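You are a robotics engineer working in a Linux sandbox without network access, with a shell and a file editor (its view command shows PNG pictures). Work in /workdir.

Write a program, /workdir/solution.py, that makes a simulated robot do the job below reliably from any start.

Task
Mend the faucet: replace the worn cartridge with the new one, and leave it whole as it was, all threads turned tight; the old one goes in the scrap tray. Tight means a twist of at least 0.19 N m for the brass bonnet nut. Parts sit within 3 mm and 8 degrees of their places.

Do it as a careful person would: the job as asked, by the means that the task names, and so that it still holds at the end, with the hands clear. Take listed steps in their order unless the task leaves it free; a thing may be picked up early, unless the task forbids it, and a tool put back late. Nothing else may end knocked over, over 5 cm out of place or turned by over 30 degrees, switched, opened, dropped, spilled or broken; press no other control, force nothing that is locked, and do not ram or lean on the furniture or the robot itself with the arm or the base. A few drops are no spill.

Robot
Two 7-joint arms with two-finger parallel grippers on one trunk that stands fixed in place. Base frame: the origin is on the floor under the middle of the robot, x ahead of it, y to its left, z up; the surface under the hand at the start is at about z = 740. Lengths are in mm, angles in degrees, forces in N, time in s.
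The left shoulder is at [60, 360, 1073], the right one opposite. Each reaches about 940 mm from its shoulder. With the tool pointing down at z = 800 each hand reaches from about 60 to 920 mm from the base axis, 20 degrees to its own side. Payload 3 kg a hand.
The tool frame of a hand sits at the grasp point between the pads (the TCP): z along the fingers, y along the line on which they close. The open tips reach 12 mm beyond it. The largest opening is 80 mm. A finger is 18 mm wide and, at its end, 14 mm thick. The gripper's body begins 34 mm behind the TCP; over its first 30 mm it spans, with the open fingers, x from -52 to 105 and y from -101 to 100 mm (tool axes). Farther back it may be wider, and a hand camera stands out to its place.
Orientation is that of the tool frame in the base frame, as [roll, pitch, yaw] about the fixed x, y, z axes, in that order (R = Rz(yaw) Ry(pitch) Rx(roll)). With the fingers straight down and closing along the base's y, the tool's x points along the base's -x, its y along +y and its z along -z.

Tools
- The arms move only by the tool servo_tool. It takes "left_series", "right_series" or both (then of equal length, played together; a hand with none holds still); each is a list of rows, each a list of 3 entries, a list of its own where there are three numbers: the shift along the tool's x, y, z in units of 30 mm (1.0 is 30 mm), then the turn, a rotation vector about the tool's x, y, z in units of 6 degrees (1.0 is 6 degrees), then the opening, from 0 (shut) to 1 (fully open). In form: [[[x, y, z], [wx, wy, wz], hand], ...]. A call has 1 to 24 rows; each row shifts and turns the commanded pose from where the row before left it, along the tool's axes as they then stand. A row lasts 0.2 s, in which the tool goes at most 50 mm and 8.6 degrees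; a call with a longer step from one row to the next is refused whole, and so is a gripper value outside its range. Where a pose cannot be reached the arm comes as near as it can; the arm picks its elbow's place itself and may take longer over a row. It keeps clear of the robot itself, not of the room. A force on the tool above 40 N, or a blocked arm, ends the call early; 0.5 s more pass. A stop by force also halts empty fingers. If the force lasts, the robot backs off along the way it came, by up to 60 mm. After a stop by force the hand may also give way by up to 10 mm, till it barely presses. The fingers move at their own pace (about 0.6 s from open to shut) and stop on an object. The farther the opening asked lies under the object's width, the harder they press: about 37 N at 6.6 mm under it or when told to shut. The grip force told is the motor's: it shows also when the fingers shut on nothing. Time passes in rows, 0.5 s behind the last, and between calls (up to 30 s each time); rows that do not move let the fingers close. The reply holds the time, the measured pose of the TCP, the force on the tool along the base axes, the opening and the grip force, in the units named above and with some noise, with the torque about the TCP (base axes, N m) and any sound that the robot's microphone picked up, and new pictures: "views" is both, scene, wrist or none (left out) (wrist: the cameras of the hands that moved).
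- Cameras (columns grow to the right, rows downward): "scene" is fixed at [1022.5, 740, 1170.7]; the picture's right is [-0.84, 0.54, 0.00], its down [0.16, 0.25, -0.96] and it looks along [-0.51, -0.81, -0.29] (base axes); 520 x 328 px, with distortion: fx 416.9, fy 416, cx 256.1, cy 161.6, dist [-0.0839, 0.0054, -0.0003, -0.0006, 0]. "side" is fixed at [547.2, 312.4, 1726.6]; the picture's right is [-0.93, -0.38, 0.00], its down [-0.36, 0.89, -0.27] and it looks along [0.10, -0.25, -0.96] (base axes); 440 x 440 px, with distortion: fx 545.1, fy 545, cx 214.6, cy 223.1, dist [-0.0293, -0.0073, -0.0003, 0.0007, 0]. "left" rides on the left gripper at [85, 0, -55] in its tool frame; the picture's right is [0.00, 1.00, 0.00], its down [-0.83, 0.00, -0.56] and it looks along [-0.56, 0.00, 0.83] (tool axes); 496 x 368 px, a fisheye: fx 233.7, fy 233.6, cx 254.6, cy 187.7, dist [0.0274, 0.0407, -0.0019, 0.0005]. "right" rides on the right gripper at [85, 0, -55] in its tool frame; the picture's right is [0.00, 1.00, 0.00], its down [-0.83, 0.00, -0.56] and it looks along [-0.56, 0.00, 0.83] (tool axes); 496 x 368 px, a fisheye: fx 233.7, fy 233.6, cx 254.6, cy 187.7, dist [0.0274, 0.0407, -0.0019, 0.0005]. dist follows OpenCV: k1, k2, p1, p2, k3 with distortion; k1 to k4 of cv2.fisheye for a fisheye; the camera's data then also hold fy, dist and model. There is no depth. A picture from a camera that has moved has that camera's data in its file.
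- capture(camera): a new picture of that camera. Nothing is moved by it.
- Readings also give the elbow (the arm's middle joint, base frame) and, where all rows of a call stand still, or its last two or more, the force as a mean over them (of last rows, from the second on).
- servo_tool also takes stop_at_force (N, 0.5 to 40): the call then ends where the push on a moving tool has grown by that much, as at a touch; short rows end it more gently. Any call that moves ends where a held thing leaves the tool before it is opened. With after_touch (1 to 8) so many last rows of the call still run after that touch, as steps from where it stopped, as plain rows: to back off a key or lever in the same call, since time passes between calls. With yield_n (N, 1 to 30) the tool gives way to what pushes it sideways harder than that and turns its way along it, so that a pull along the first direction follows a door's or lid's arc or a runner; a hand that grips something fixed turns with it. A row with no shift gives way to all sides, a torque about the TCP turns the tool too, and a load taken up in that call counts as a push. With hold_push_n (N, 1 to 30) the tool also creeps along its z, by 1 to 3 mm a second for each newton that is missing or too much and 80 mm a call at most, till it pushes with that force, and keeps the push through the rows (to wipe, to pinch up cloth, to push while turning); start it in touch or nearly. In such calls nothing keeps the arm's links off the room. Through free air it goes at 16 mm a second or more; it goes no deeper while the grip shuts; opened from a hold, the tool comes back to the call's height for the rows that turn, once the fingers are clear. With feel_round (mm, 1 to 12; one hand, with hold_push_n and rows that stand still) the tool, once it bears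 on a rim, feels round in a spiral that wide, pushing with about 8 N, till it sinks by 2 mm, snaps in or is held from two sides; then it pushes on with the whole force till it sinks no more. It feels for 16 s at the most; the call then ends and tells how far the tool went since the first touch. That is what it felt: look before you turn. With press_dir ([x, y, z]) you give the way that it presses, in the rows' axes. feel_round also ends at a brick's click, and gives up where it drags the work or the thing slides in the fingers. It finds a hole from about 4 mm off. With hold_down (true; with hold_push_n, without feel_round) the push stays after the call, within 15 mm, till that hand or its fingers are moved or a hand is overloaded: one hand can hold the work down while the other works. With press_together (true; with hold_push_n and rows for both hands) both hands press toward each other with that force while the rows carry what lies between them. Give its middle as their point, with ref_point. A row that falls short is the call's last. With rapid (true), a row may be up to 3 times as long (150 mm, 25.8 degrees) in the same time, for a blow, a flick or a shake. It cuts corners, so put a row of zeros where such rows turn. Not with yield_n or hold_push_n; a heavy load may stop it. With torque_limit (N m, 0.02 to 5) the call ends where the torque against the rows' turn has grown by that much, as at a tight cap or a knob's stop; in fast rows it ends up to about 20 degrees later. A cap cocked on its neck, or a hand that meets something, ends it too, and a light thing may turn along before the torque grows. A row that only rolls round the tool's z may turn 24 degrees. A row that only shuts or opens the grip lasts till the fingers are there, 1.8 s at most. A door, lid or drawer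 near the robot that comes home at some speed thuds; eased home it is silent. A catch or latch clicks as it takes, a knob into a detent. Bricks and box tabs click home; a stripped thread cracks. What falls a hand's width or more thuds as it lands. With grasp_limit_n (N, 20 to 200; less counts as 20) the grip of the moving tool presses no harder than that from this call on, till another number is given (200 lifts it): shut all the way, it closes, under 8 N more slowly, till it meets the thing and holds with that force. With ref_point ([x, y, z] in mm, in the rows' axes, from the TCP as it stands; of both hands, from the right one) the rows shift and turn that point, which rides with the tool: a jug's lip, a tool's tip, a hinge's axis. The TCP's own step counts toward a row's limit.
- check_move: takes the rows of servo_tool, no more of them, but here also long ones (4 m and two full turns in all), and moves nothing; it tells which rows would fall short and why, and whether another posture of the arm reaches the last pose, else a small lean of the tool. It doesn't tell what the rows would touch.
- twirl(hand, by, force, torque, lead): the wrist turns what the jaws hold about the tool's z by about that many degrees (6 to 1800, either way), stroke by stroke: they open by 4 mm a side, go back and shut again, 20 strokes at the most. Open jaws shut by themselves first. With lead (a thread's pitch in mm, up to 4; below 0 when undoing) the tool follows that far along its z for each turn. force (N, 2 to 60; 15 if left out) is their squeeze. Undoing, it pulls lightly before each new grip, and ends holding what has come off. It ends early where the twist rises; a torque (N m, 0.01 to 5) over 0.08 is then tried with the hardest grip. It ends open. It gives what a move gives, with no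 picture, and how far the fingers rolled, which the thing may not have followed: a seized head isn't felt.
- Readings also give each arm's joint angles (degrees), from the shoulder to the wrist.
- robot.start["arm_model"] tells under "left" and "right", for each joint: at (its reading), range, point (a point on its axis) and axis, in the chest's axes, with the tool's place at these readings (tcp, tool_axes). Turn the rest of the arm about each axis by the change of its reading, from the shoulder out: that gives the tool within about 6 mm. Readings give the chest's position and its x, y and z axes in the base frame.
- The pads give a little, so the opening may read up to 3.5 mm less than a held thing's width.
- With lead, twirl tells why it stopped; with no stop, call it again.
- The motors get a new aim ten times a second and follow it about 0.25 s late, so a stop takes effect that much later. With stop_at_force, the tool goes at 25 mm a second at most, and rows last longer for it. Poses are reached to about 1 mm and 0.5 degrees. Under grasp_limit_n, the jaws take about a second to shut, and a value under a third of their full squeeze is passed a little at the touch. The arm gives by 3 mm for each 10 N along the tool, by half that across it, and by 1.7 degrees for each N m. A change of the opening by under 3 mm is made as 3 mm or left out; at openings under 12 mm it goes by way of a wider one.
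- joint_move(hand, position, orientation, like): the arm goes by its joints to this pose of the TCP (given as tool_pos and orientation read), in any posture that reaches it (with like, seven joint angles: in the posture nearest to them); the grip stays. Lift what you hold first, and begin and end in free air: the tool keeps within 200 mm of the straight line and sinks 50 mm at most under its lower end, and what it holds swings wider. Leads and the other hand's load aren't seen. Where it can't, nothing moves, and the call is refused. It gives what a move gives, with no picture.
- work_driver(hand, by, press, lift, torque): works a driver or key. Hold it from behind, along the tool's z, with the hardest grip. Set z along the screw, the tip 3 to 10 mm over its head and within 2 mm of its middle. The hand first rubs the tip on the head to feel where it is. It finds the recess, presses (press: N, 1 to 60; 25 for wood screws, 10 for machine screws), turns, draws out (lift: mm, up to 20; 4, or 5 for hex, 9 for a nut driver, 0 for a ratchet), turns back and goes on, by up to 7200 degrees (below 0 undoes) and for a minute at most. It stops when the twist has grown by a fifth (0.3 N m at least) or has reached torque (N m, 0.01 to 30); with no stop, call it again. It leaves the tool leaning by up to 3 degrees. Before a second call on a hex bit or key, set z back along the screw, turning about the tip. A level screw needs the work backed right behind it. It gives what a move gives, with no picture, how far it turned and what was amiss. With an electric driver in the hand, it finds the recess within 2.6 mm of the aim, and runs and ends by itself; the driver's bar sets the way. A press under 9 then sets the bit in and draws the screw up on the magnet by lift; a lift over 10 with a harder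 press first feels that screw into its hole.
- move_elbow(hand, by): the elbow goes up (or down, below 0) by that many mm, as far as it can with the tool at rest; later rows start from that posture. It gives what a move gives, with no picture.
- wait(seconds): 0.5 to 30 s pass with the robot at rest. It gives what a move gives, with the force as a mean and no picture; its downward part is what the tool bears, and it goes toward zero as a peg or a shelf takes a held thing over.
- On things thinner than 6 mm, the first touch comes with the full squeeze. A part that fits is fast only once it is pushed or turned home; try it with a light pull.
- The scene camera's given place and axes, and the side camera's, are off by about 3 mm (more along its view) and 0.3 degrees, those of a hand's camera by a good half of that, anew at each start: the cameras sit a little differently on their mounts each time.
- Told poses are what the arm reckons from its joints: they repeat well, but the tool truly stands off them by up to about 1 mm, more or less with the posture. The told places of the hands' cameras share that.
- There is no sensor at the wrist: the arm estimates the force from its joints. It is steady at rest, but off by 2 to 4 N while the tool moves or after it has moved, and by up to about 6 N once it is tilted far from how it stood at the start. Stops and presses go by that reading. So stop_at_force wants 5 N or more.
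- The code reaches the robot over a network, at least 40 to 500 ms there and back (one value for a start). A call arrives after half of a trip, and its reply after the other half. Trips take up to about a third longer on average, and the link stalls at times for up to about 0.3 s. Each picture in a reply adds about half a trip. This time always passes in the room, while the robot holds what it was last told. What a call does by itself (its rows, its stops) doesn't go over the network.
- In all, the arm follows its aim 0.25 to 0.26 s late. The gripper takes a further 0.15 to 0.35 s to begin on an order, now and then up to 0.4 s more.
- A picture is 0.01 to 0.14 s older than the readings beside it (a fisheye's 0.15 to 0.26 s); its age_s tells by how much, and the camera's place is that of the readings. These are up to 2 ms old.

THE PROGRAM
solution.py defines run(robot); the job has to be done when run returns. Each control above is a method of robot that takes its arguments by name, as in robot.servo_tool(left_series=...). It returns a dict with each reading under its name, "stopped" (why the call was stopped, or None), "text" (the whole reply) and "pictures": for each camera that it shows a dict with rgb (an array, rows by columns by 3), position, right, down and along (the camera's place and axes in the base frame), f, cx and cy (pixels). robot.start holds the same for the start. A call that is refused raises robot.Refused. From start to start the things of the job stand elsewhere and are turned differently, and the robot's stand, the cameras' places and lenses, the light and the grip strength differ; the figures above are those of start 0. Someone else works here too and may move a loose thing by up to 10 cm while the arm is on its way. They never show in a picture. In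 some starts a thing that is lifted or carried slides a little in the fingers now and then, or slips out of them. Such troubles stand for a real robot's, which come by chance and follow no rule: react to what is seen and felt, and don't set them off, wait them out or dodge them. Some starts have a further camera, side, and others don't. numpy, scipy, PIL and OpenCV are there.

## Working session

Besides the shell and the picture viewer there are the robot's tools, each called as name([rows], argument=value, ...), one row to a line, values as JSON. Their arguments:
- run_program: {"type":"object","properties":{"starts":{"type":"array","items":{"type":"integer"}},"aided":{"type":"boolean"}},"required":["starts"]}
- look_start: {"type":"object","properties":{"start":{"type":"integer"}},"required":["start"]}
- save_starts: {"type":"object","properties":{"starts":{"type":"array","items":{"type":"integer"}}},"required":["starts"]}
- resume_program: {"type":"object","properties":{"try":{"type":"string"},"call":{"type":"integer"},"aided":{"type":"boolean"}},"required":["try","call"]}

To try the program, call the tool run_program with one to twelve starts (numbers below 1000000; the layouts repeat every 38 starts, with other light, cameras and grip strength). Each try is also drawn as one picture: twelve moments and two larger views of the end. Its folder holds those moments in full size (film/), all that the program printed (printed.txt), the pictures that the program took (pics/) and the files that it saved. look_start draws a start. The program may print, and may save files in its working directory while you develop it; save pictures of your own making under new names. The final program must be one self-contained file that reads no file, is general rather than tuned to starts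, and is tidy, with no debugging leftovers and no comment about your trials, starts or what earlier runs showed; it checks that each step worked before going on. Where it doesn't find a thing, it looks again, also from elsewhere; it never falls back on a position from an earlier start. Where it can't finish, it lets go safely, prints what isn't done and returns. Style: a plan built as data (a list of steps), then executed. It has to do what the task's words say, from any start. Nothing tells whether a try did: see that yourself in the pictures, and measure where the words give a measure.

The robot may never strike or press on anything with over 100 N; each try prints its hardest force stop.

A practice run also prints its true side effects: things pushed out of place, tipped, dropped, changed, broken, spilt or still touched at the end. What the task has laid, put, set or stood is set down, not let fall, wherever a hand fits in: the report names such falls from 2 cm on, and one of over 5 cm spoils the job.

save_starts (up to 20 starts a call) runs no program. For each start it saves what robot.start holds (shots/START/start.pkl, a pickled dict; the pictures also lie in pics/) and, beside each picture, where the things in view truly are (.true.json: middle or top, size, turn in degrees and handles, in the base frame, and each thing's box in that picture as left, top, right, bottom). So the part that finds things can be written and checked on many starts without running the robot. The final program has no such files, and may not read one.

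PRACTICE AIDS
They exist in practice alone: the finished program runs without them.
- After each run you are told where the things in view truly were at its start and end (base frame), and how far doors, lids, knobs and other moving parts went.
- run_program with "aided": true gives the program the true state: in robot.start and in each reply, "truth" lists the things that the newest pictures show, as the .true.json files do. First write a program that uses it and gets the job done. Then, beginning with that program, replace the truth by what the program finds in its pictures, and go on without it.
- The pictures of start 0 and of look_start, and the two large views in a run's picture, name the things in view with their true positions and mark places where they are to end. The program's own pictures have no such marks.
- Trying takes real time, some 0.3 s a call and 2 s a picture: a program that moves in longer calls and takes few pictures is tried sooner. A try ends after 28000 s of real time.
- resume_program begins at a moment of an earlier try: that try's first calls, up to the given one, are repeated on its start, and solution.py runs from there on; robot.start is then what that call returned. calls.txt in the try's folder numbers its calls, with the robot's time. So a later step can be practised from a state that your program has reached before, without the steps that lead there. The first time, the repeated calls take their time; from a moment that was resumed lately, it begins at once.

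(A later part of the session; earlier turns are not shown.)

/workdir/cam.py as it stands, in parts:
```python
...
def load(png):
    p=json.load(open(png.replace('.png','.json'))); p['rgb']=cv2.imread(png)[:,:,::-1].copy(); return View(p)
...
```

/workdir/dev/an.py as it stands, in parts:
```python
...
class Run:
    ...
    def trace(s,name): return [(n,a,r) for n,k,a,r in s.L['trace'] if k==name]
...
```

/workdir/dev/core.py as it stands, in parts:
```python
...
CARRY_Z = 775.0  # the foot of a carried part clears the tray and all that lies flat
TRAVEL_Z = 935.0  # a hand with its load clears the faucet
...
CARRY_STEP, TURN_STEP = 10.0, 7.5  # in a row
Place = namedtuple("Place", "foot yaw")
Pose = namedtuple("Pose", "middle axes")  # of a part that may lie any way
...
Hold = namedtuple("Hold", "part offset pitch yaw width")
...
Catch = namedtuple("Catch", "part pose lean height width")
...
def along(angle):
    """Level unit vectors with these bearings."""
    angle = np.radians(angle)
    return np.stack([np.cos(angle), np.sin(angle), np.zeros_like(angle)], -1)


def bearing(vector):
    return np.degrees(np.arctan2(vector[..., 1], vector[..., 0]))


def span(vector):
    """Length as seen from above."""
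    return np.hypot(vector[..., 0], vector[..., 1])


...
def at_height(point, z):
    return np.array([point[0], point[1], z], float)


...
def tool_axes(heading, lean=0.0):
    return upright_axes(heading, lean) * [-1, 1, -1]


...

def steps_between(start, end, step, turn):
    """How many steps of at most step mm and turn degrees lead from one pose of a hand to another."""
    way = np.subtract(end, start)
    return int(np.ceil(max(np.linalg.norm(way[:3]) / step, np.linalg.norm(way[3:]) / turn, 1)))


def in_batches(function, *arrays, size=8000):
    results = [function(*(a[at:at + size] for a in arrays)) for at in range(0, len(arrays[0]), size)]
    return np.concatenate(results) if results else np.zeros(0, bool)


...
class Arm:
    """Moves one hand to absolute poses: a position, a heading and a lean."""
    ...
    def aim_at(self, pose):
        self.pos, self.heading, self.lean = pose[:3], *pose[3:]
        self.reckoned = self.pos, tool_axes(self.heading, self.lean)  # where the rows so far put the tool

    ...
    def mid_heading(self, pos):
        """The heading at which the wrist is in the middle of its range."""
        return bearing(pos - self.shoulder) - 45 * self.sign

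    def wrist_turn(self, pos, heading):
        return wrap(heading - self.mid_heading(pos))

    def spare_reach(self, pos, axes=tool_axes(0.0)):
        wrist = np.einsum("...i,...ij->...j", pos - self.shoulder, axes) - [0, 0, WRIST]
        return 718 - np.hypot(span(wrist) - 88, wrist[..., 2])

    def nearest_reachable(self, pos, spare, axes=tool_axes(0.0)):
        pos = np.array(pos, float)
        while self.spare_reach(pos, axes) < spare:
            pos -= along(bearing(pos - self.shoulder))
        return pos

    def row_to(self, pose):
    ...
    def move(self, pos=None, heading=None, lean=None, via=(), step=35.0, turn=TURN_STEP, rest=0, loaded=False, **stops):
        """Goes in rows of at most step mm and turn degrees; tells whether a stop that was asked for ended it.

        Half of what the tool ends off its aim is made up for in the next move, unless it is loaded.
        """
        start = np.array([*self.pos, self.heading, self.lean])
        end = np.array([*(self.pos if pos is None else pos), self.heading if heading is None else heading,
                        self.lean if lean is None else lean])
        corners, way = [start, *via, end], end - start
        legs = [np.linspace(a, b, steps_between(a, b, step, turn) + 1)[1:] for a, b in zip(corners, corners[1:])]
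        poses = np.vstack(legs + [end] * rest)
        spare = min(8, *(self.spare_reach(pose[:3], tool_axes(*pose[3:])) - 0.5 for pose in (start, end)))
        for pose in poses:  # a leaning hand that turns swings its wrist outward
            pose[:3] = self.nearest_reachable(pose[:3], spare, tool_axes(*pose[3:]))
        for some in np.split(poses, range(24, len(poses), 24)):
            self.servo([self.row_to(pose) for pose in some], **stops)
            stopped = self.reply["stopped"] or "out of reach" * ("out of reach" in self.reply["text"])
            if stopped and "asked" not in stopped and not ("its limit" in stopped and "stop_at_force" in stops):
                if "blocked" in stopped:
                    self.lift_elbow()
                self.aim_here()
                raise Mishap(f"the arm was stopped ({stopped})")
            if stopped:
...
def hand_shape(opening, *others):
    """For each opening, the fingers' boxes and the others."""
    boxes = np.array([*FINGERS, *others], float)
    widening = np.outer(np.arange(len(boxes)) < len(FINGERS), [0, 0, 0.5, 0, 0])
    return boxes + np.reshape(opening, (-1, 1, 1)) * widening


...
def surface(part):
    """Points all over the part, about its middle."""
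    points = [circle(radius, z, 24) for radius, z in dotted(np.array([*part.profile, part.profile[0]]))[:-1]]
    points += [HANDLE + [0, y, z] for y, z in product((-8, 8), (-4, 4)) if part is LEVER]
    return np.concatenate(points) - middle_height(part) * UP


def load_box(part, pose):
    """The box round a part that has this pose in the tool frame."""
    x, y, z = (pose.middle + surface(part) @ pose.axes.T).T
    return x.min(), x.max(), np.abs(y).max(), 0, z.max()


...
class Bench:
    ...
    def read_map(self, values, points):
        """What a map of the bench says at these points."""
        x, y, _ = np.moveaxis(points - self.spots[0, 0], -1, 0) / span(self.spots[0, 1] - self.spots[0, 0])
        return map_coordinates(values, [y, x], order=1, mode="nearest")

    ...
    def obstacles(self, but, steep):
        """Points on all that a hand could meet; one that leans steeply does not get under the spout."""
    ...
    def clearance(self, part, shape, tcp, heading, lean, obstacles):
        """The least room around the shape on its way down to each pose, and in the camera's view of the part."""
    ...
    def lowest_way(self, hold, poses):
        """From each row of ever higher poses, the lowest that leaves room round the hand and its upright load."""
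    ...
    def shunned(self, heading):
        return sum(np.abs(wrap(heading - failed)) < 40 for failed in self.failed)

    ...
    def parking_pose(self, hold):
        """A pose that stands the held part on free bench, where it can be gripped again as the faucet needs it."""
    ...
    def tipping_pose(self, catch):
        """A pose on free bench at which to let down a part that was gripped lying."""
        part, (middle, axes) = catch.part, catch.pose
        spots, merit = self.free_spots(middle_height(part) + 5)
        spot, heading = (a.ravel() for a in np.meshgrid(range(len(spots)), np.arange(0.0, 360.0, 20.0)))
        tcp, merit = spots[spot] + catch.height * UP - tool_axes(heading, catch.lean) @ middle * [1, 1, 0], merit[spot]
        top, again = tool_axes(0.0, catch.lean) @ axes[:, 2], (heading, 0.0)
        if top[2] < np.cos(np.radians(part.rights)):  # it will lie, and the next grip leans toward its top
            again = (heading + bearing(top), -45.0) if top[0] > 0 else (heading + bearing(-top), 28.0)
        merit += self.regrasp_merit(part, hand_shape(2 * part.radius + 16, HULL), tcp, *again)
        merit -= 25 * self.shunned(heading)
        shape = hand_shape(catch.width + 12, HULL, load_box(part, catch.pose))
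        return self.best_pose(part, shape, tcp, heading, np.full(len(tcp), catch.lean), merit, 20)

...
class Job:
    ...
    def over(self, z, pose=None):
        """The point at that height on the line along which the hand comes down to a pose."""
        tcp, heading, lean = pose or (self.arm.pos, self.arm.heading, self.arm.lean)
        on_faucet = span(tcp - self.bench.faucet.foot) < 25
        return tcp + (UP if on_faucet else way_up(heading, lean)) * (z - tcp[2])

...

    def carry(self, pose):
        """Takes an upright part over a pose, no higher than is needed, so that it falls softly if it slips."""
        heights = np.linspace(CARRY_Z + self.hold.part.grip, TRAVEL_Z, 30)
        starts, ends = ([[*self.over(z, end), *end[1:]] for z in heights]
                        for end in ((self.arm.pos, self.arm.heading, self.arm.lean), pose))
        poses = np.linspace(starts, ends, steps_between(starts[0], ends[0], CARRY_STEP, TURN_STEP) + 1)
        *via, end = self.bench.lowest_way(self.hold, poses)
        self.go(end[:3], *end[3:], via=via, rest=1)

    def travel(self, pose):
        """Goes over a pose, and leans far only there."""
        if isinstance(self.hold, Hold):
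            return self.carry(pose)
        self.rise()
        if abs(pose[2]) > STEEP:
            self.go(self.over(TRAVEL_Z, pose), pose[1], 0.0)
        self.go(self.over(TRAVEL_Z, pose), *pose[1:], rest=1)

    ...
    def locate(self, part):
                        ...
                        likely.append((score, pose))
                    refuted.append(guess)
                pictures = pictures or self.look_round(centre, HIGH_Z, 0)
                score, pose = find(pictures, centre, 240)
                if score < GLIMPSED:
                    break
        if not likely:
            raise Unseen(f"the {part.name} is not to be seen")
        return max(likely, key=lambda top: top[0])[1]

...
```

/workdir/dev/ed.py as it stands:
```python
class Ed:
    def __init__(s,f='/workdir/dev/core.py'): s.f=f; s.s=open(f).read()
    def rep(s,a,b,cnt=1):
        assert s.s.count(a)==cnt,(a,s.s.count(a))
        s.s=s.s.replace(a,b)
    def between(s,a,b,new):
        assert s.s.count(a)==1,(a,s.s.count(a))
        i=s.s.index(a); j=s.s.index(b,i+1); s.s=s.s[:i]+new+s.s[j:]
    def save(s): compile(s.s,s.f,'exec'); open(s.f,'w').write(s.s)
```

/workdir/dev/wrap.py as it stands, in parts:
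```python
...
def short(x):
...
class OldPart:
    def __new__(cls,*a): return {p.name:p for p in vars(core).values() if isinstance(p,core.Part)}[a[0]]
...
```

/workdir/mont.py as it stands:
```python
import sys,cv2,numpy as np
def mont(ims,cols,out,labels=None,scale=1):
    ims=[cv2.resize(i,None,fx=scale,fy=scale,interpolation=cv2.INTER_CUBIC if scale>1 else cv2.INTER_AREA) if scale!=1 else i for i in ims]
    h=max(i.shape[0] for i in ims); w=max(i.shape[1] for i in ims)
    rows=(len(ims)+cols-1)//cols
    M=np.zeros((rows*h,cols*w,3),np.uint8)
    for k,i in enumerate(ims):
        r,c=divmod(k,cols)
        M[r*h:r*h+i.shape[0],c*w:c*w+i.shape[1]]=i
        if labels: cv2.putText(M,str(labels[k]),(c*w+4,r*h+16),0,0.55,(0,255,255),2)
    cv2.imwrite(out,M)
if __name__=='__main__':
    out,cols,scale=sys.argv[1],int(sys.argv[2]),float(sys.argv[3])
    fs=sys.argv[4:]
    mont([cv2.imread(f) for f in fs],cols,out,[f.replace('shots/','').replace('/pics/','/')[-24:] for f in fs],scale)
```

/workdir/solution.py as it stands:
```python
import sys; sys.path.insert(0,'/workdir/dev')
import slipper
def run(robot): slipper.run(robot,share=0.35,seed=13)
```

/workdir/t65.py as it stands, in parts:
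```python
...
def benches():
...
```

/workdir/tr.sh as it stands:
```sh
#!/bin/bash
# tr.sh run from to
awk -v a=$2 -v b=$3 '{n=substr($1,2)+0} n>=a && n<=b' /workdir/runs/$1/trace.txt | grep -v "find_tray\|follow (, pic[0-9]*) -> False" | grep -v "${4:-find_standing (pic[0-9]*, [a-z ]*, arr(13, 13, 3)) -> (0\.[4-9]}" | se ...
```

View /workdir/view/c1.png

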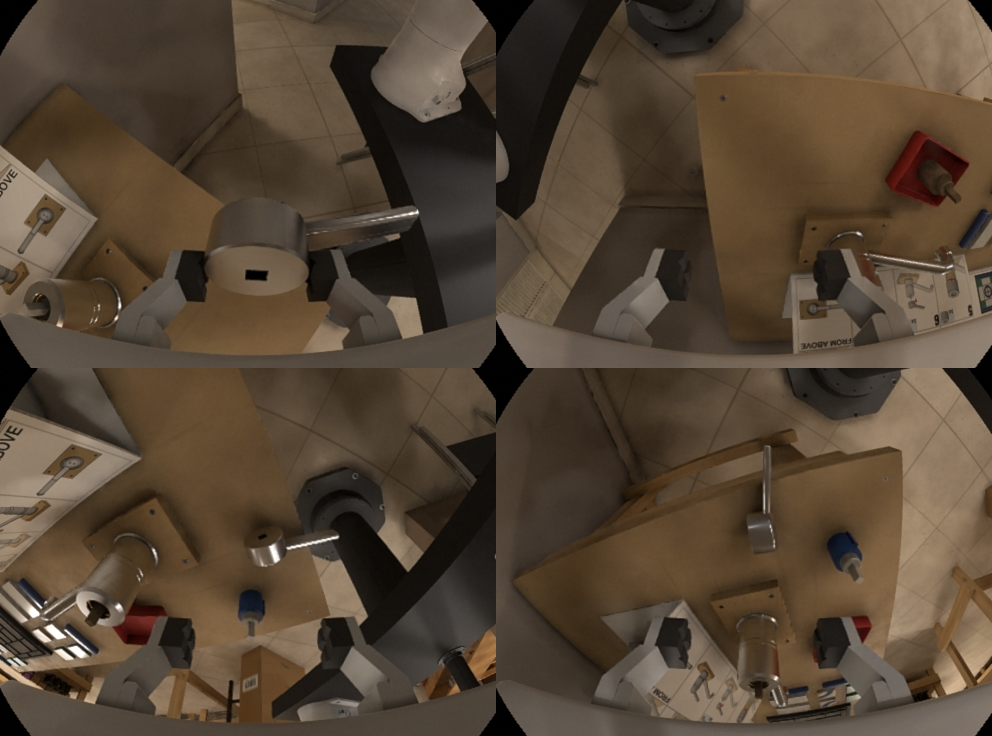

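```bash
cd /workdir && cat > e1.py <<'E'
import sys; sys.path.insert(0,'dev')
from ed import Ed
e=Ed()
e.rep('''        while self.spare_reach(pos, axes) < spare:
            pos -= along(bearing(pos - self.shoulder))
        return pos
''','''        while (short := self.spare_reach(pos, axes) < spare).any():
            pos -= along(bearing(pos - self.shoulder)) * short[..., None]
        return pos

    def within_reach(self, poses):
        """The way through these poses, drawn in where a leaning hand that turns would swing its wrist too far out."""
        pos, axes = poses[..., :3], tool_axes(poses[..., 3], poses[..., 4])
        spare = np.minimum(self.spare_reach(pos, axes)[[0, -1]].min(0) - 0.5, 8)
        return np.concatenate([self.nearest_reachable(pos, spare, axes), poses[..., 3:]], -1)
''')
e.between('''        corners, way = [start, *via, end], end - start
''','''        for some in np.split(poses''','''        poses, way = self.within_reach(way_through([start, *via, end] + [end] * rest, step, turn))[1:], end - start
''')
e.between('''def steps_between(''','''def in_batches(''','''def way_through(corners, step, turn):
    """Poses of a hand, at most step mm and turn degrees apart, on the straight lines from corner to corner."""
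    legs = [corners[:1]]
    for a, b in zip(corners, corners[1:]):
        moves, turns = (np.linalg.norm(share, axis=-1).max() for share in np.split(b - a, [3], -1))
        legs.append(np.linspace(a, b, int(np.ceil(max(moves / step, turns / turn, 1))) + 1)[1:])
    return np.concatenate(legs)


''')
e.between('''    def carry(self, pose):''','''    def travel(self''','''    def carry(self, pose):
        """Takes an upright part over a pose by the way that is lowest for longest, so that a slip does least harm."""
        arm, heights = self.arm, np.linspace(CARRY_Z + self.hold.part.grip, TRAVEL_Z, 24)
        here, swing = (arm.pos, arm.heading, arm.lean), arm.mid_heading(pose[0]) - arm.mid_heading(arm.pos)
        turning_first, turning_last = (arm.pos, pose[1] - swing, arm.lean), (pose[0], arm.heading + swing, pose[2])
        ways = []
        for corners in ([here, pose], [here, turning_first, pose], [here, turning_last, pose]):
            levels = np.array([[[*self.over(z, corner), *corner[1:]] for z in heights] for corner in corners])
            poses = arm.within_reach(way_through(levels, CARRY_STEP, TURN_STEP))
            ways.append(way_through(self.bench.lowest_way(self.hold, poses), 1.5 * CARRY_STEP, 1.1 * TURN_STEP))
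        *via, end = min(ways, key=lambda way: np.sum((way[:, 2] - heights[0] + 30) ** 2))
        self.go(end[:3], *end[3:], via=via, rest=1)

''')
e.rep('''        return max(likely, key=lambda top: top[0])[1]''','''        return max(likely, key=lambda top: top[0] - span(top[1].middle - last) / 3000)[1]''')
e.save()
E
python3 e1.py; awk 'length>120' dev/core.py
cat > t76.py <<'E'
"""Offline: the carries of logged runs, by the three ways."""
import sys,glob,time,copy; sys.path.insert(0,'dev')
import numpy as np, core as C, t65
np.set_printoptions(precision=0,suppress=True,linewidth=220)
tot=[]
for st,b in list(t65.benches())[:int(sys.argv[1])]:
    job=C.Job.__new__(C.Job); job.arm=arm=b.arm; job.bench=b; got=[]
    def go(pos,heading,lean,via,rest): got.append(C.way_through([np.array([*arm.pos,arm.heading,arm.lean]),*via,np.array([*pos,heading,lean])],10,7.5))
    job.go=go; line=[]
    for part in (C.LEVER,C.DOME,C.NUT,C.RING):
        foot,yaw=b.places.pop(part); turns=arm.wrist_turn(foot,yaw+np.arange(0,360,part.jaw_step))
        arm.aim_at(np.array([*(foot+(part.grip+14)*C.UP),arm.mid_heading(foot)+(125 if part is C.NUT else turns[np.abs(turns).argmin()]),0.]))
        job.hold=hold=C.Hold(part,-part.grip*C.UP,0.,yaw-arm.heading,part.width); pose=b.parking_pose(hold)
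        t=time.time(); job.carry(pose); t=time.time()-t; w=got[-1]; f=w[:,2]-part.grip; off=C.span(w[:,:3]-foot)>8
        line.append(f"{part.name} n{len(w)} hi{((f>850)&off).sum()} mid{((f>810)&(f<=850)&off).sum()} turn{pose[1]-arm.heading:.0f} {t:.1f}s"); tot.append([len(w),((f>850)&off).sum(),((f>810)&(f<=850)&off).sum()])
        b.places[part]=C.Place(C.at_height(pose[0],740),pose[1]+hold.yaw)
    print(st,' | '.join(line),flush=True)
print(np.mean(tot,0).round(1).tolist())
E
python3 t76.py 8
```

```text
8 lever n29 hi17 mid8 turn-30 0.2s | dome n45 hi16 mid7 turn-30 0.3s | nut n80 hi13 mid10 turn-240 0.5s | ring n30 hi14 mid9 turn90 0.2s
7 lever n62 hi22 mid12 turn-90 0.4s | dome n42 hi16 mid7 turn-120 0.4s | nut n45 hi13 mid9 turn-60 0.2s | ring n48 hi24 mid7 turn60 0.4s
5 lever n36 hi16 mid10 turn-90 0.3s | dome n37 hi15 mid6 turn90 0.3s | nut n51 hi26 mid8 turn-180 0.5s | ring n47 hi13 mid8 turn-60 0.2s
31 lever n43 hi18 mid8 turn30 0.2s | dome n35 hi15 mid7 turn30 0.1s | nut n34 hi12 mid6 turn-0 0.2s | ring n54 hi13 mid24 turn0 0.4s
2 lever n44 hi18 mid9 turn30 0.2s | dome n59 hi27 mid9 turn-30 0.3s | nut n33 hi12 mid6 turn-60 0.2s | ring n48 hi13 mid8 turn30 0.3s
19 lever n62 hi19 mid6 turn180 0.4s | dome n35 hi15 mid7 turn30 0.1s | nut n32 hi12 mid6 turn0 0.1s | ring n62 hi20 mid12 turn-30 0.4s
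12 lever n36 hi18 mid6 turn-30 0.2s | dome n35 hi15 mid6 turn60 0.2s | nut n58 hi14 mid11 turn-150 0.3s | ring n28 hi13 mid8 turn-0 0.1s
0 lever n31 hi18 mid9 turn90 0.3s | dome n33 hi15 mid7 turn-30 0.2s | nut n48 hi14 mid21 turn-180 0.4s | ring n61 hi14 mid8 turn-90 0.3s
[44.5, 16.2, 8.9]
```

```bash
cd /workdir && cat > e1.py <<'E'
import sys; sys.path.insert(0,'dev')
from ed import Ed
e=Ed()
e.rep('''            poses = arm.within_reach(way_through(levels, CARRY_STEP, TURN_STEP))
            ways.append(way_through(self.bench.lowest_way(self.hold, poses), 1.5 * CARRY_STEP, 1.1 * TURN_STEP))
''','''            poses = arm.within_reach(way_through(levels, 0.9 * CARRY_STEP, TURN_STEP))
            ways.append(way_through(self.bench.lowest_way(self.hold, poses), CARRY_STEP, TURN_STEP))
''')
e.save()
E
python3 e1.py; python3 t76.py 8 | tail -3
cat > t77.py <<'E'
"""Offline: let-down spots for logged catches."""
import sys,glob,time,copy; sys.path.insert(0,'dev')
import numpy as np, core as C, t65, pickle
from an import Run
np.set_printoptions(precision=0,suppress=True,linewidth=220)
C.Arm.can_reach=lambda *a:True
try: catches=pickle.load(open('view/catches.pkl','rb'))
except Exception:
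    catches=[]
    for d in sorted(glob.glob('runs/07[3-9]*')):
        try: R=Run(d)
        except Exception: continue
        for n,a,r in R.trace('lying_grasp'): catches.append((r[1].part.name,tuple(r[1].pose),*r[1][2:]))
    pickle.dump(catches,open('view/catches.pkl','wb'))
P=t65.P; catches=[C.Catch(P[c[0]],C.Pose(*c[1]),*c[2:]) for c in catches]
catches=[c for c in catches if (C.tool_axes(0.,c.lean)@c.pose.axes[:,2])[2]<np.cos(np.radians(c.part.rights))]
rng=np.random.default_rng(0); out=[]
for st,b in t65.benches():
    for k in range(2):
        pool=[c for c in catches if (c.part is C.LEVER)==(k==0) and c.part not in (C.NEW,C.WORN)]; c=pool[rng.integers(len(pool))]; bb=copy.deepcopy(b); bb.places={P[p.name]:v for p,v in bb.places.items() if p.name!=c.part.name}
        try: tcp,h,l=bb.tipping_pose(c)
        except C.Mishap as e: print(st,e); continue
        pts=tcp+(c.pose.middle+C.surface(c.part)@c.pose.axes.T)@C.tool_axes(h,l).T
        out.append((k,bb.read_map(bb.inland,tcp[None])[0],bb.read_map(bb.inland,pts).min(),bb.read_map(bb.room,tcp[None])[0],bb.read_map(bb.room,pts).min()))
out=np.array(out)
for k in range(2): o=out[out[:,0]==k,1:]; print('lever' if k==0 else 'round',len(o),'inland, least inland, room, least room: p10',np.percentile(o,10,0),'p25',np.percentile(o,25,0),'med',np.median(o,0))
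E
time python3 t77.py
```

```text
12 lever n33 hi16 mid6 turn-30 0.2s | dome n32 hi13 mid5 turn60 0.2s | nut n38 hi14 mid8 turn-150 0.4s | ring n26 hi12 mid7 turn-0 0.1s
0 lever n29 hi17 mid8 turn90 0.3s | dome n29 hi13 mid5 turn-30 0.2s | nut n47 hi13 mid21 turn-180 0.5s | ring n56 hi12 mid5 turn-90 0.4s
[41.0, 15.5, 7.5]
lever 38 inland, least inland, room, least room: p10 [ 51. -15.  42.   0.] p25 [58.  8. 49.  3.] med [68. 38. 54. 17.]
round 38 inland, least inland, room, least room: p10 [57. 34. 50. 28.] p25 [71. 40. 58. 35.] med [86. 62. 69. 42.]
real	1m46.736s
user	1m39.200s
sys	0m6.619s
```

```bash
cd /workdir && cat > e1.py <<'E'
import sys; sys.path.insert(0,'dev')
from ed import Ed
e=Ed()
e.rep('''        merit -= 25 * self.shunned(heading)
''','''        outskirts = (middle + surface(part)[::7] @ axes.T) @ np.swapaxes(tool_axes(heading, catch.lean), 1, 2)
        merit += np.minimum(self.read_map(self.inland, tcp[:, None] + outskirts).min(1), 80) - 25 * self.shunned(heading)
''')
e.save()
E
python3 e1.py; awk 'length>120' dev/core.py; time python3 t77.py
```

```text
        merit += np.minimum(self.read_map(self.inland, tcp[:, None] + outskirts).min(1), 80) - 25 * self.shunned(heading)
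lever 38 inland, least inland, room, least room: p10 [66. 45. 48.  6.] p25 [71. 57. 53. 20.] med [81. 66. 64. 32.]
round 38 inland, least inland, room, least room: p10 [79. 45. 51. 34.] p25 [87. 73. 62. 37.] med [99. 80. 72. 49.]
real	1m40.344s
user	1m33.740s
sys	0m6.551s
```

```bash
cd /workdir && cat > e1.py <<'E'
import sys; sys.path.insert(0,'dev')
from ed import Ed
e=Ed()
e.rep('''        outskirts = (middle + surface(part)[::7] @ axes.T) @ np.swapaxes(tool_axes(heading, catch.lean), 1, 2)
        merit += np.minimum(self.read_map(self.inland, tcp[:, None] + outskirts).min(1), 80) - 25 * self.shunned(heading)
''','''        points = (middle + surface(part)[::7] @ axes.T) @ np.swapaxes(tool_axes(heading, catch.lean), 1, 2)
        merit += np.minimum(self.read_map(self.inland, tcp[:, None] + points).min(1), 80)  # it may roll
        merit -= 25 * self.shunned(heading)
''')
e.save()
s=open('t77.py').read()
s=s.replace("bb.read_map(bb.room,pts).min()))","bb.read_map(bb.room,pts).min(),bb.clearance(c.part,C.hand_shape(c.width+12,C.HULL,C.load_box(c.part,c.pose)),tcp[None],np.array([h]),np.array([l]),bb.obstacles(c.part,abs(l)>25))[0]))")
s+="print(np.sort(out[:,-1])[:14])\n"
open('t77.py','w').write(s)
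E
python3 e1.py; awk 'length>120' dev/core.py; python3 t77.py
```

```text
Traceback (most recent call last):
  File "/workdir/t77.py", line 24, in <module>
    out.append((k,bb.read_map(bb.inland,tcp[None])[0],bb.read_map(bb.inland,pts).min(),bb.read_map(bb.room,tcp[None])[0],bb.read_map(bb.room,pts).min(),bb.clearance(c.part,C.hand_shape(c.width+12,C.HULL,C.load_box(c.part,c.pose)),tcp[None],np.array([h]),np.array([l]),bb.obstacles(c.part,abs(l)>25))[0]))
                                                                                                                                                                                                                                                                            ~~~~~~~~~~~~^^^^^^^^^^^^^^^^^^
  File "/workdir/dev/core.py", line 932, in obstacles
    tops = np.concatenate(tops + [spout] * steep)
                                 ~~~~~~~~^~~~~~~
TypeError: can't multiply sequence by non-int of type 'numpy.bool'
```

```bash
cd /workdir && sed -i 's/abs(l)>25/bool(abs(l)>25)/' t77.py && python3 t77.py
```

```text
lever 38 inland, least inland, room, least room: p10 [66. 45. 48.  6.  3.] p25 [71. 57. 53. 20.  8.] med [81. 66. 64. 32. 16.]
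round 38 inland, least inland, room, least room: p10 [79. 45. 51. 34.  4.] p25 [87. 73. 62. 37.  9.] med [99. 80. 72. 49. 17.]
[-3.  2.  2.  2.  2.  3.  3.  3.  4.  5.  5.  5.  5.  6.]
```

```bash
cd /workdir && cp dev/core.py dev/core_v14.py && sed -i 's/seed=13/seed=14/; s/share=0.35/share=0.3/' solution.py && cat solution.py
```

```text
import sys; sys.path.insert(0,'/workdir/dev')
import slipper
def run(robot): slipper.run(robot,share=0.3,seed=14)
```

run_program(starts=[0,4,6,11,15,16,32,35], aided=true)

```text
start 0: the program ran to its end; ended at 669 s after 191 calls; force stops 0; side effects: none; picture: runs/080_start0/film.png
truly, at the start (base frame, mm): new cartridge middle [454.0, -26.0, 777.0], turned 97.0 degrees; faucet lever middle [644.0, -35.0, 879.0], turned -135.0 degrees; chrome dome middle [619.0, -60.0, 834.0], turned -135.0 degrees; scrap tray top [601.0, 104.0, 744.0], turned -153.0 degrees; scrap tray middle [601.0, 104.0, 752.0], turned -153.0 degrees; faucet leaflet middle [849.0, -96.0, 873.0], turned -134.0 degrees; blue liner tile middle [745.0, 250.0, 748.0], turned -45.0 degrees; green tile middle [764.0, 320.0, 745.0], turned -135.0 degrees
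truly, at the end (base frame, mm): new cartridge middle [454.0, -26.0, 777.0], turned 97.0 degrees; faucet lever middle [475.0, -120.0, 760.0], turned -45.0 degrees; brass bonnet nut middle [619.0, -60.0, 833.0], turned -135.0 degrees; chrome dome middle [1124.0, -201.0, 768.0], turned -144.0 degrees; worn cartridge middle [620.0, -61.0, 839.0], turned -135.0 degrees; scrap tray top [601.0, 104.0, 744.0], turned -153.0 degrees; scrap tray middle [601.0, 104.0, 752.0], turned -153.0 degrees; blue liner tile middle [745.0, 250.0, 748.0], turned -45.0 degrees; blue liner tile middle [841.0, 155.0, 748.0], turned -45.0 degrees; faucet leaflet middle [849.0, -96.0, 873.0], turned -134.0 degrees; patterned tile middle [820.0, 264.0, 745.0], turned 45.0 degrees; green tile middle [764.0, 320.0, 745.0], turned -135.0 degrees; long white tile middle [894.0, 190.0, 745.0], turned -45.0 degrees; patterned tile middle [876.0, 320.0, 745.0], turned -135.0 degrees; green tile middle [820.0, 376.0, 745.0], turned -135.0 degrees
[53] SLIP dome [600. -98. 935.] inland 166 thuds 0
[150]   rests 484 mm off, tilt 155 z 772
[150]   FALSE [1124.0, -201.0, 768.0] [859. 312. 773.]
[150] take off the dome: there is no place for the dome within reach.
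[158]   FALSE [1124.0, -201.0, 768.0] [868. 319. 764.]
[158] take off the dome: there is no place for the dome within reach.
[166]   FALSE [1124.0, -201.0, 768.0] [882. 321. 766.]
[166] take off the dome: there is no place for the dome within reach.
[174]   FALSE [1124.0, -201.0, 768.0] [872. 312. 764.]
[174] take off the dome: there is no place for the dome within reach.
[182]   FALSE [1124.0, -201.0, 768.0] [869. 319. 761.]
[182] take off the dome: there is no place for the dome within reach.
[190]   FALSE [1124.0, -201.0, 768.0] [868. 317. 764.]
[190] take off the dome: there is no place for the dome within reach.
[191] Not done: take off the dome; unscrew the nut; take off the ring; put the worn cartridge in the tray; push in the new car

start 4: the program ran to its end; ended at 990 s after 433 calls; force stops 0; side effects: none; picture: runs/080_start4/film.png
truly, at the start (base frame, mm): new cartridge middle [738.0, 56.0, 777.0], turned 92.0 degrees; faucet lever middle [780.0, -70.0, 879.0], turned -90.0 degrees; chrome dome middle [780.0, -105.0, 834.0], turned -90.0 degrees; scrap tray top [635.0, -78.0, 744.0], turned -85.0 degrees; blue liner tile middle [650.0, 204.0, 748.0], turned 0.0 degrees; patterned tile middle [693.0, 267.0, 745.0], turned 90.0 degrees; blue liner tile middle [785.0, 204.0, 748.0], turned 0.0 degrees; green tile middle [614.0, 267.0, 745.0], turned -90.0 degrees; long white tile middle [798.0, 267.0, 745.0], turned 0.0 degrees; patterned tile middle [693.0, 346.0, 745.0], turned -90.0 degrees; green tile middle [614.0, 346.0, 745.0], turned -90.0 degrees; long white tile middle [798.0, 346.0, 745.0], turned 0.0 degrees; scrap tray middle [635.0, -78.0, 752.0], turned -85.0 degrees
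truly, at the end (base frame, mm): new cartridge middle [782.0, -105.0, 839.0], turned -90.0 degrees; faucet lever middle [780.0, -70.0, 879.0], turned -90.0 degrees; chrome dome middle [780.0, -105.0, 834.0], turned -91.0 degrees; worn cartridge middle [637.0, -77.0, 781.0], turned -99.0 degrees; scrap tray top [634.0, -78.0, 744.0], turned -85.0 degrees; scrap tray middle [634.0, -78.0, 752.0], turned -85.0 degrees; faucet leaflet middle [1025.0, -64.0, 873.0], turned -87.0 degrees; blue liner tile middle [785.0, 204.0, 748.0], turned 0.0 degrees
[35] SLIP lever [ 697. -208.  867.] inland 104 thuds 1
[53]   rests 89 mm off, tilt 171 z 754
[71] take off the lever: the arm was stopped (out of reach).
[248] SLIP ring [731. -44. 858.] inland 185 thuds 0
[266]   rests 70 mm off, tilt 179 z 744
[392] SLIP lever [648. 141. 796.] inland 102 thuds 0
[402]   rests 1 mm off, tilt 1 z 753
[433] The faucet is mended.

start 6: the program ran to its end; ended at 599 s after 333 calls; force stops 0; side effects: none; picture: runs/080_start6/film.png
truly, at the start (base frame, mm): new cartridge middle [476.0, 3.0, 777.0], turned 50.0 degrees; faucet lever middle [644.0, -35.0, 879.0], turned -135.0 degrees; chrome dome middle [619.0, -60.0, 834.0], turned -135.0 degrees; scrap tray top [560.0, 105.0, 744.0], turned -141.0 degrees; scrap tray middle [560.0, 105.0, 752.0], turned -141.0 degrees; blue liner tile middle [745.0, 250.0, 748.0], turned -45.0 degrees; green tile middle [764.0, 320.0, 745.0], turned -135.0 degrees; faucet leaflet middle [866.0, -166.0, 873.0], turned -120.0 degrees; blue liner tile middle [841.0, 155.0, 748.0], turned -45.0 degrees; patterned tile middle [820.0, 264.0, 745.0], turned 45.0 degrees
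truly, at the end (base frame, mm): new cartridge middle [621.0, -61.0, 839.0], turned -135.0 degrees; faucet lever middle [644.0, -35.0, 879.0], turned -135.0 degrees; chrome dome middle [619.0, -60.0, 834.0], turned -135.0 degrees; worn cartridge middle [563.0, 104.0, 781.0], turned -100.0 degrees; scrap tray top [560.0, 105.0, 744.0], turned -141.0 degrees; faucet leaflet middle [866.0, -166.0, 873.0], turned -120.0 degrees; scrap tray middle [560.0, 105.0, 752.0], turned -141.0 degrees; blue liner tile middle [841.0, 155.0, 748.0], turned -45.0 degrees
[118] SLIP ring [638. 135. 802.] inland 109 thuds 0
[128]   rests 6 mm off, tilt 177 z 744
[137] SLIP worn cartridge [610. -35. 906.] inland 211 thuds 0
[208] SLIP nut [451. -84. 807.] inland 71 thuds 0
[218]   rests 12 mm off, tilt 0 z 761
[333] The faucet is mended.

start 11: the program ran to its end; ended at 203 s after 113 calls; force stops 0; side effects: mixer nut on the floor; picture: runs/080_start11/film.png
truly, at the start (base frame, mm): new cartridge middle [466.0, 35.0, 777.0], turned 142.0 degrees; faucet lever middle [530.0, -80.0, 879.0], turned -180.0 degrees; chrome dome middle [495.0, -80.0, 834.0], turned -180.0 degrees; scrap tray top [687.0, -52.0, 744.0], turned -168.0 degrees; faucet leaflet middle [665.0, -285.0, 873.0], turned 179.0 degrees; cover plate middle [786.0, -629.0, 869.0], turned 90.0 degrees; cover plate middle [786.0, -629.0, 863.0], turned 89.0 degrees
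truly, at the end (base frame, mm): new cartridge middle [466.0, 35.0, 777.0], turned 142.0 degrees; limit ring middle [495.0, -80.0, 844.0], turned -178.0 degrees; faucet lever middle [632.0, 81.0, 760.0], turned -150.0 degrees; chrome dome middle [376.0, -8.0, 764.0], turned -90.0 degrees; worn cartridge middle [495.0, -82.0, 839.0], turned 180.0 degrees; scrap tray top [687.0, -52.0, 744.0], turned -168.0 degrees; faucet leaflet middle [665.0, -285.0, 873.0], turned 179.0 degrees; scrap tray middle [687.0, -52.0, 752.0], turned -168.0 degrees; blue liner tile middle [804.0, -85.0, 748.0], turned -90.0 degrees; blue liner tile middle [804.0, 50.0, 748.0], turned -90.0 degrees; long white tile middle [867.0, -98.0, 745.0], turned -90.0 degrees; patterned tile middle [867.0, 7.0, 745.0], turned 0.0 degrees
[103] SLIP nut [461. -91. 930.] inland 176 thuds 1
[113] FLOOR nut

start 15: the program ran to its end; ended at 759 s after 402 calls; force stops 0; side effects: none; picture: runs/080_start15/film.png
truly, at the start (base frame, mm): new cartridge middle [775.0, -217.0, 777.0], turned -51.0 degrees; faucet lever middle [714.0, -106.0, 879.0], turned -135.0 degrees; chrome dome middle [689.0, -131.0, 834.0], turned -135.0 degrees; scrap tray top [795.0, 61.0, 744.0], turned -103.0 degrees; scrap tray middle [795.0, 61.0, 752.0], turned -103.0 degrees; blue liner tile middle [816.0, 180.0, 748.0], turned -45.0 degrees
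truly, at the end (base frame, mm): new cartridge middle [691.0, -132.0, 839.0], turned -135.0 degrees; faucet lever middle [715.0, -106.0, 879.0], turned -135.0 degrees; chrome dome middle [689.0, -131.0, 834.0], turned 68.0 degrees; worn cartridge middle [799.0, 52.0, 781.0], turned -155.0 degrees; scrap tray top [795.0, 61.0, 744.0], turned -103.0 degrees; scrap tray middle [795.0, 61.0, 752.0], turned -103.0 degrees; faucet leaflet middle [1013.0, -255.0, 873.0], turned -133.0 degrees; blue liner tile middle [911.0, 84.0, 748.0], turned -45.0 degrees
[314] SLIP dome [ 689. -166.  935.] inland 182 thuds 1
[331]   rests 134 mm off, tilt 89 z 767
[402] The faucet is mended.

start 16: the program ran to its end; ended at 640 s after 339 calls; force stops 0; side effects: none; picture: runs/080_start16/film.png
truly, at the start (base frame, mm): new cartridge middle [490.0, -99.0, 777.0], turned 22.0 degrees; faucet lever middle [608.0, 0.0, 879.0], turned -135.0 degrees; chrome dome middle [583.0, -25.0, 834.0], turned -135.0 degrees; scrap tray top [418.0, -14.0, 744.0], turned 85.0 degrees; blue liner tile middle [710.0, 286.0, 748.0], turned -45.0 degrees; scrap tray middle [418.0, -14.0, 752.0], turned 85.0 degrees; blue liner tile middle [805.0, 190.0, 748.0], turned -45.0 degrees; green tile middle [729.0, 356.0, 745.0], turned -135.0 degrees; faucet leaflet middle [907.0, -129.0, 873.0], turned -149.0 degrees; patterned tile middle [785.0, 300.0, 745.0], turned 45.0 degrees; long white tile middle [859.0, 226.0, 745.0], turned -45.0 degrees; green tile middle [785.0, 412.0, 745.0], turned -135.0 degrees
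truly, at the end (base frame, mm): new cartridge middle [585.0, -26.0, 839.0], turned -135.0 degrees; faucet lever middle [609.0, 0.0, 879.0], turned -135.0 degrees; chrome dome middle [583.0, -25.0, 834.0], turned -135.0 degrees; worn cartridge middle [420.0, -15.0, 781.0], turned -100.0 degrees; scrap tray top [418.0, -14.0, 744.0], turned 85.0 degrees; scrap tray middle [418.0, -14.0, 752.0], turned 85.0 degrees; faucet leaflet middle [907.0, -129.0, 873.0], turned -149.0 degrees; blue liner tile middle [805.0, 190.0, 748.0], turned -45.0 degrees
[339] The faucet is mended.

start 32: the program ran to its end; ended at 1256 s after 393 calls; force stops 0; side effects: none; picture: runs/080_start32/film.png
truly, at the start (base frame, mm): new cartridge middle [567.0, -198.0, 777.0], turned -175.0 degrees; faucet lever middle [679.0, -70.0, 879.0], turned -135.0 degrees; chrome dome middle [654.0, -95.0, 834.0], turned -135.0 degrees; scrap tray top [638.0, 77.0, 744.0], turned -153.0 degrees; scrap tray middle [638.0, 77.0, 752.0], turned -153.0 degrees; blue liner tile middle [781.0, 215.0, 748.0], turned -45.0 degrees
truly, at the end (base frame, mm): new cartridge middle [567.0, -198.0, 777.0], turned -175.0 degrees; limit ring middle [550.0, 19.0, 744.0], turned -121.0 degrees; faucet lever middle [543.0, -41.0, 760.0], turned -169.0 degrees; brass bonnet nut middle [497.0, -136.0, 761.0], turned 154.0 degrees; chrome dome middle [786.0, -84.0, 764.0], turned -75.0 degrees; worn cartridge middle [618.0, 105.0, 760.0], turned -52.0 degrees; scrap tray top [637.0, 87.0, 744.0], turned -158.0 degrees; scrap tray middle [637.0, 87.0, 752.0], turned -158.0 degrees; blue liner tile middle [781.0, 215.0, 748.0], turned -45.0 degrees; blue liner tile middle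 [876.0, 119.0, 748.0], turned -45.0 degrees; green tile middle [800.0, 285.0, 745.0], turned -135.0 degrees; patterned tile middle [856.0, 229.0, 745.0], turned 45.0 degrees; long white tile middle [930.0, 155.0, 745.0], turned -45.0 degrees; faucet leaflet middle [908.0, -211.0, 873.0], turned -136.0 degrees; green tile middle [856.0, 341.0, 745.0], turned -135.0 degrees; patterned tile middle [911.0, 285.0, 745.0], turned -135.0 degrees
[121] SLIP ring [546.  23. 789.] inland 74 thuds 0
[131]   rests 6 mm off, tilt 179 z 745
[140] SLIP worn cartridge [646. -16. 897.] inland 172 thuds 1
[286]   rests 59 mm off, tilt 89 z 758
[385] SLIP worn cartridge [603.  58. 852.] inland 90 thuds 0
[388] put the worn cartridge in the tray: the arm was stopped (out of reach).
[389] put the worn cartridge in the tray: the arm was stopped (out of reach).
[390] put the worn cartridge in the tray: the arm was stopped (out of reach).
[391] put the worn cartridge in the tray: the arm was stopped (out of reach).
[392] put the worn cartridge in the tray: the arm was stopped (out of reach).
[393] While letting go: the arm was stopped (out of reach).
[393] Not done: put the worn cartridge in the tray; push in the new cartridge; put the ring back; put the nut back; tighten th

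start 35: the program ran to its end; ended at 656 s after 191 calls; force stops 0; side effects: none; picture: runs/080_start35/film.png
truly, at the start (base frame, mm): new cartridge middle [589.0, -109.0, 777.0], turned 14.0 degrees; faucet lever middle [714.0, -106.0, 879.0], turned -135.0 degrees; chrome dome middle [689.0, -131.0, 834.0], turned -135.0 degrees; scrap tray top [702.0, 52.0, 744.0], turned -159.0 degrees; scrap tray middle [702.0, 52.0, 752.0], turned -159.0 degrees
truly, at the end (base frame, mm): new cartridge middle [589.0, -109.0, 777.0], turned 14.0 degrees; faucet lever middle [759.0, -266.0, 760.0], turned -165.0 degrees; brass bonnet nut middle [689.0, -131.0, 833.0], turned -135.0 degrees; chrome dome middle [772.0, -70.0, 768.0], turned -23.0 degrees; worn cartridge middle [691.0, -132.0, 839.0], turned -135.0 degrees; scrap tray top [702.0, 52.0, 744.0], turned -159.0 degrees; scrap tray middle [702.0, 52.0, 752.0], turned -159.0 degrees; blue liner tile middle [816.0, 180.0, 748.0], turned -45.0 degrees; green tile middle [835.0, 250.0, 745.0], turned -135.0 degrees; blue liner tile middle [911.0, 84.0, 748.0], turned -45.0 degrees; patterned tile middle [891.0, 194.0, 745.0], turned 45.0 degrees; long white tile middle [965.0, 119.0, 745.0], turned -45.0 degrees; green tile middle [891.0, 305.0, 745.0], turned -135.0 degrees; patterned tile middle [947.0, 250.0, 745.0], turned -135.0 degrees
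[53] SLIP dome [ 746. -150.  936.] inland 230 thuds 0
[150]   rests 439 mm off, tilt 22 z 763
[150]   FALSE [772.0, -70.0, 768.0] [938. 246. 764.]
[150] take off the dome: there is no place for the dome within reach.
[158]   FALSE [772.0, -70.0, 768.0] [939. 247. 763.]
[158] take off the dome: there is no place for the dome within reach.
[166]   FALSE [772.0, -70.0, 768.0] [938. 246. 763.]
[166] take off the dome: there is no place for the dome within reach.
[174]   FALSE [772.0, -70.0, 768.0] [939. 240. 765.]
[174] take off the dome: there is no place for the dome within reach.
[182]   FALSE [772.0, -70.0, 768.0] [937. 249. 763.]
[182] take off the dome: there is no place for the dome within reach.
[190]   FALSE [772.0, -70.0, 768.0] [942. 253. 769.]
[190] take off the dome: there is no place for the dome within reach.
[191] Not done: take off the dome; unscrew the nut; take off the ring; put the worn cartridge in the tray; push in the new car
```

```bash
cd /workdir && wc -l dev/core.py && cat solution.py && ./tr.sh 080_start32 378 395
```

```text
1712 dev/core.py
import sys; sys.path.insert(0,'/workdir/dev')
import slipper
def run(robot): slipper.run(robot,share=0.3,seed=14)
[378]    mv2 t1229.1 [448.0, -72.1, 840.3] [-179.9, 0.2, -98.9] F[-0.8, 0.6, 1.3] Tz0.12 g22.5 {'saf': 7}  
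[380]    mv1 t1230.8 [448.0, -72.2, 840.4] [-179.9, 0.1, -98.9] F[-0.8, 0.5, 1.2] Tz0.12 g22.5   
[381]    mv9 t1233.3 [448.3, -71.3, 803.9] [180.0, 0.2, -98.9] F[-1.4, 0.6, 1.1] Tz0.13 g22.5 {'saf': 7}  
[381] > grip (, worn cartridge)
[382]    mv1 t1234.7 [448.3, -71.4, 803.9] [180.0, 0.2, -98.9] F[-1.5, 0.6, 1.2] Tz0.12 g9.0   
[382] > set_down (, )
[382] best_pose (, worn cartridge, 12) -> ([638.  88. 808.], 80.00, 0.00)
[383]    mv24 t1240.8 [560.2, 22.7, 860.3] [180.0, 0.1, -99.4] F[-1.9, 0.7, 0.8] Tz0.07 g9.0   
[384]    mv8 t1243.7 [602.7, 57.7, 851.8] [179.8, 0.1, -99.6] F[-0.5, 0.6, 0.5] Tz0.01 g12.0   
[385]    mv1 t1244.8 [602.7, 57.7, 851.9] [179.8, 0.1, -100.1] F[-1.0, 0.4, 0.3] Tz0.06 g0.0   
[385] PRINT SLIP worn cartridge [603.  58. 852.] inland 90 thuds 0
[385] PRINT While trying to put the worn cartridge in the tray: slip.
[386]    mv1 t1246.4 [602.7, 57.7, 851.8] [179.8, 0.1, -100.1] F[-1.1, 0.4, 0.3] Tz0.07 g79.8   
[386] > stand_up (, worn cartridge)
[386] > locate (, worn cartridge)
[387]    mv3 t1247.8 [602.4, 58.2, 934.6] [-179.9, 0.2, -100.1] F[-1.1, 0.0, -0.5] Tz-0.02 g79.8   
[388]    mv20 t1248.8 [603.2, 57.1, 934.8] [-179.8, 0.1, -103.7] F[-1.8, 0.1, 0.7] Tz0.11 g79.8   
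[388] PRINT While trying to put the worn cartridge in the tray: the arm was stopped (out of reach).
[388] > stand_up (, worn cartridge)
[388] > locate (, worn cartridge)
[389]    mv19 t1250.2 [602.2, 57.5, 935.7] [-179.9, 0.2, -117.0] F[-1.7, 0.2, 0.3] Tz0.07 g79.8   
[389] PRINT While trying to put the worn cartridge in the tray: the arm was stopped (out of reach).
[389] > stand_up (, worn cartridge)
[389] > locate (, worn cartridge)
[390]    mv17 t1251.8 [600.6, 59.4, 936.0] [179.9, 0.4, -136.0] F[-0.9, 0.0, -1.0] Tz-0.07 g79.8   
[390] PRINT While trying to put the worn cartridge in the tray: the arm was stopped (out of reach).
[390] > stand_up (, worn cartridge)
[390] > locate (, worn cartridge)
[391]    mv15 t1253.8 [597.0, 61.8, 936.6] [179.6, 0.3, -162.9] F[-1.9, 0.4, -0.6] Tz0.15 g79.8   
[391] PRINT While trying to put the worn cartridge in the tray: the arm was stopped (out of reach).
[391] > stand_up (, worn cartridge)
[391] > locate (, worn cartridge)
[392]    mv11 t1254.7 [597.1, 61.6, 936.2] [179.8, 0.8, -165.1] F[-1.9, 0.2, -0.4] Tz0.15 g79.8   
[392] PRINT While trying to put the worn cartridge in the tray: the arm was stopped (out of reach).
[393]    mv4 t1255.7 [598.5, 60.7, 954.8] [179.8, 0.7, -165.6] F[-0.7, 0.6, -0.4] Tz0.07 g79.8   
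[393] PRINT While letting go: the arm was stopped (out of reach).
[393] PRINT Not done: put the worn cartridge in the tray; push in the new cartridge; put the ring back; put the nut back; tighten the nut; push the dome back on; push the lever back on; take the hand 
```

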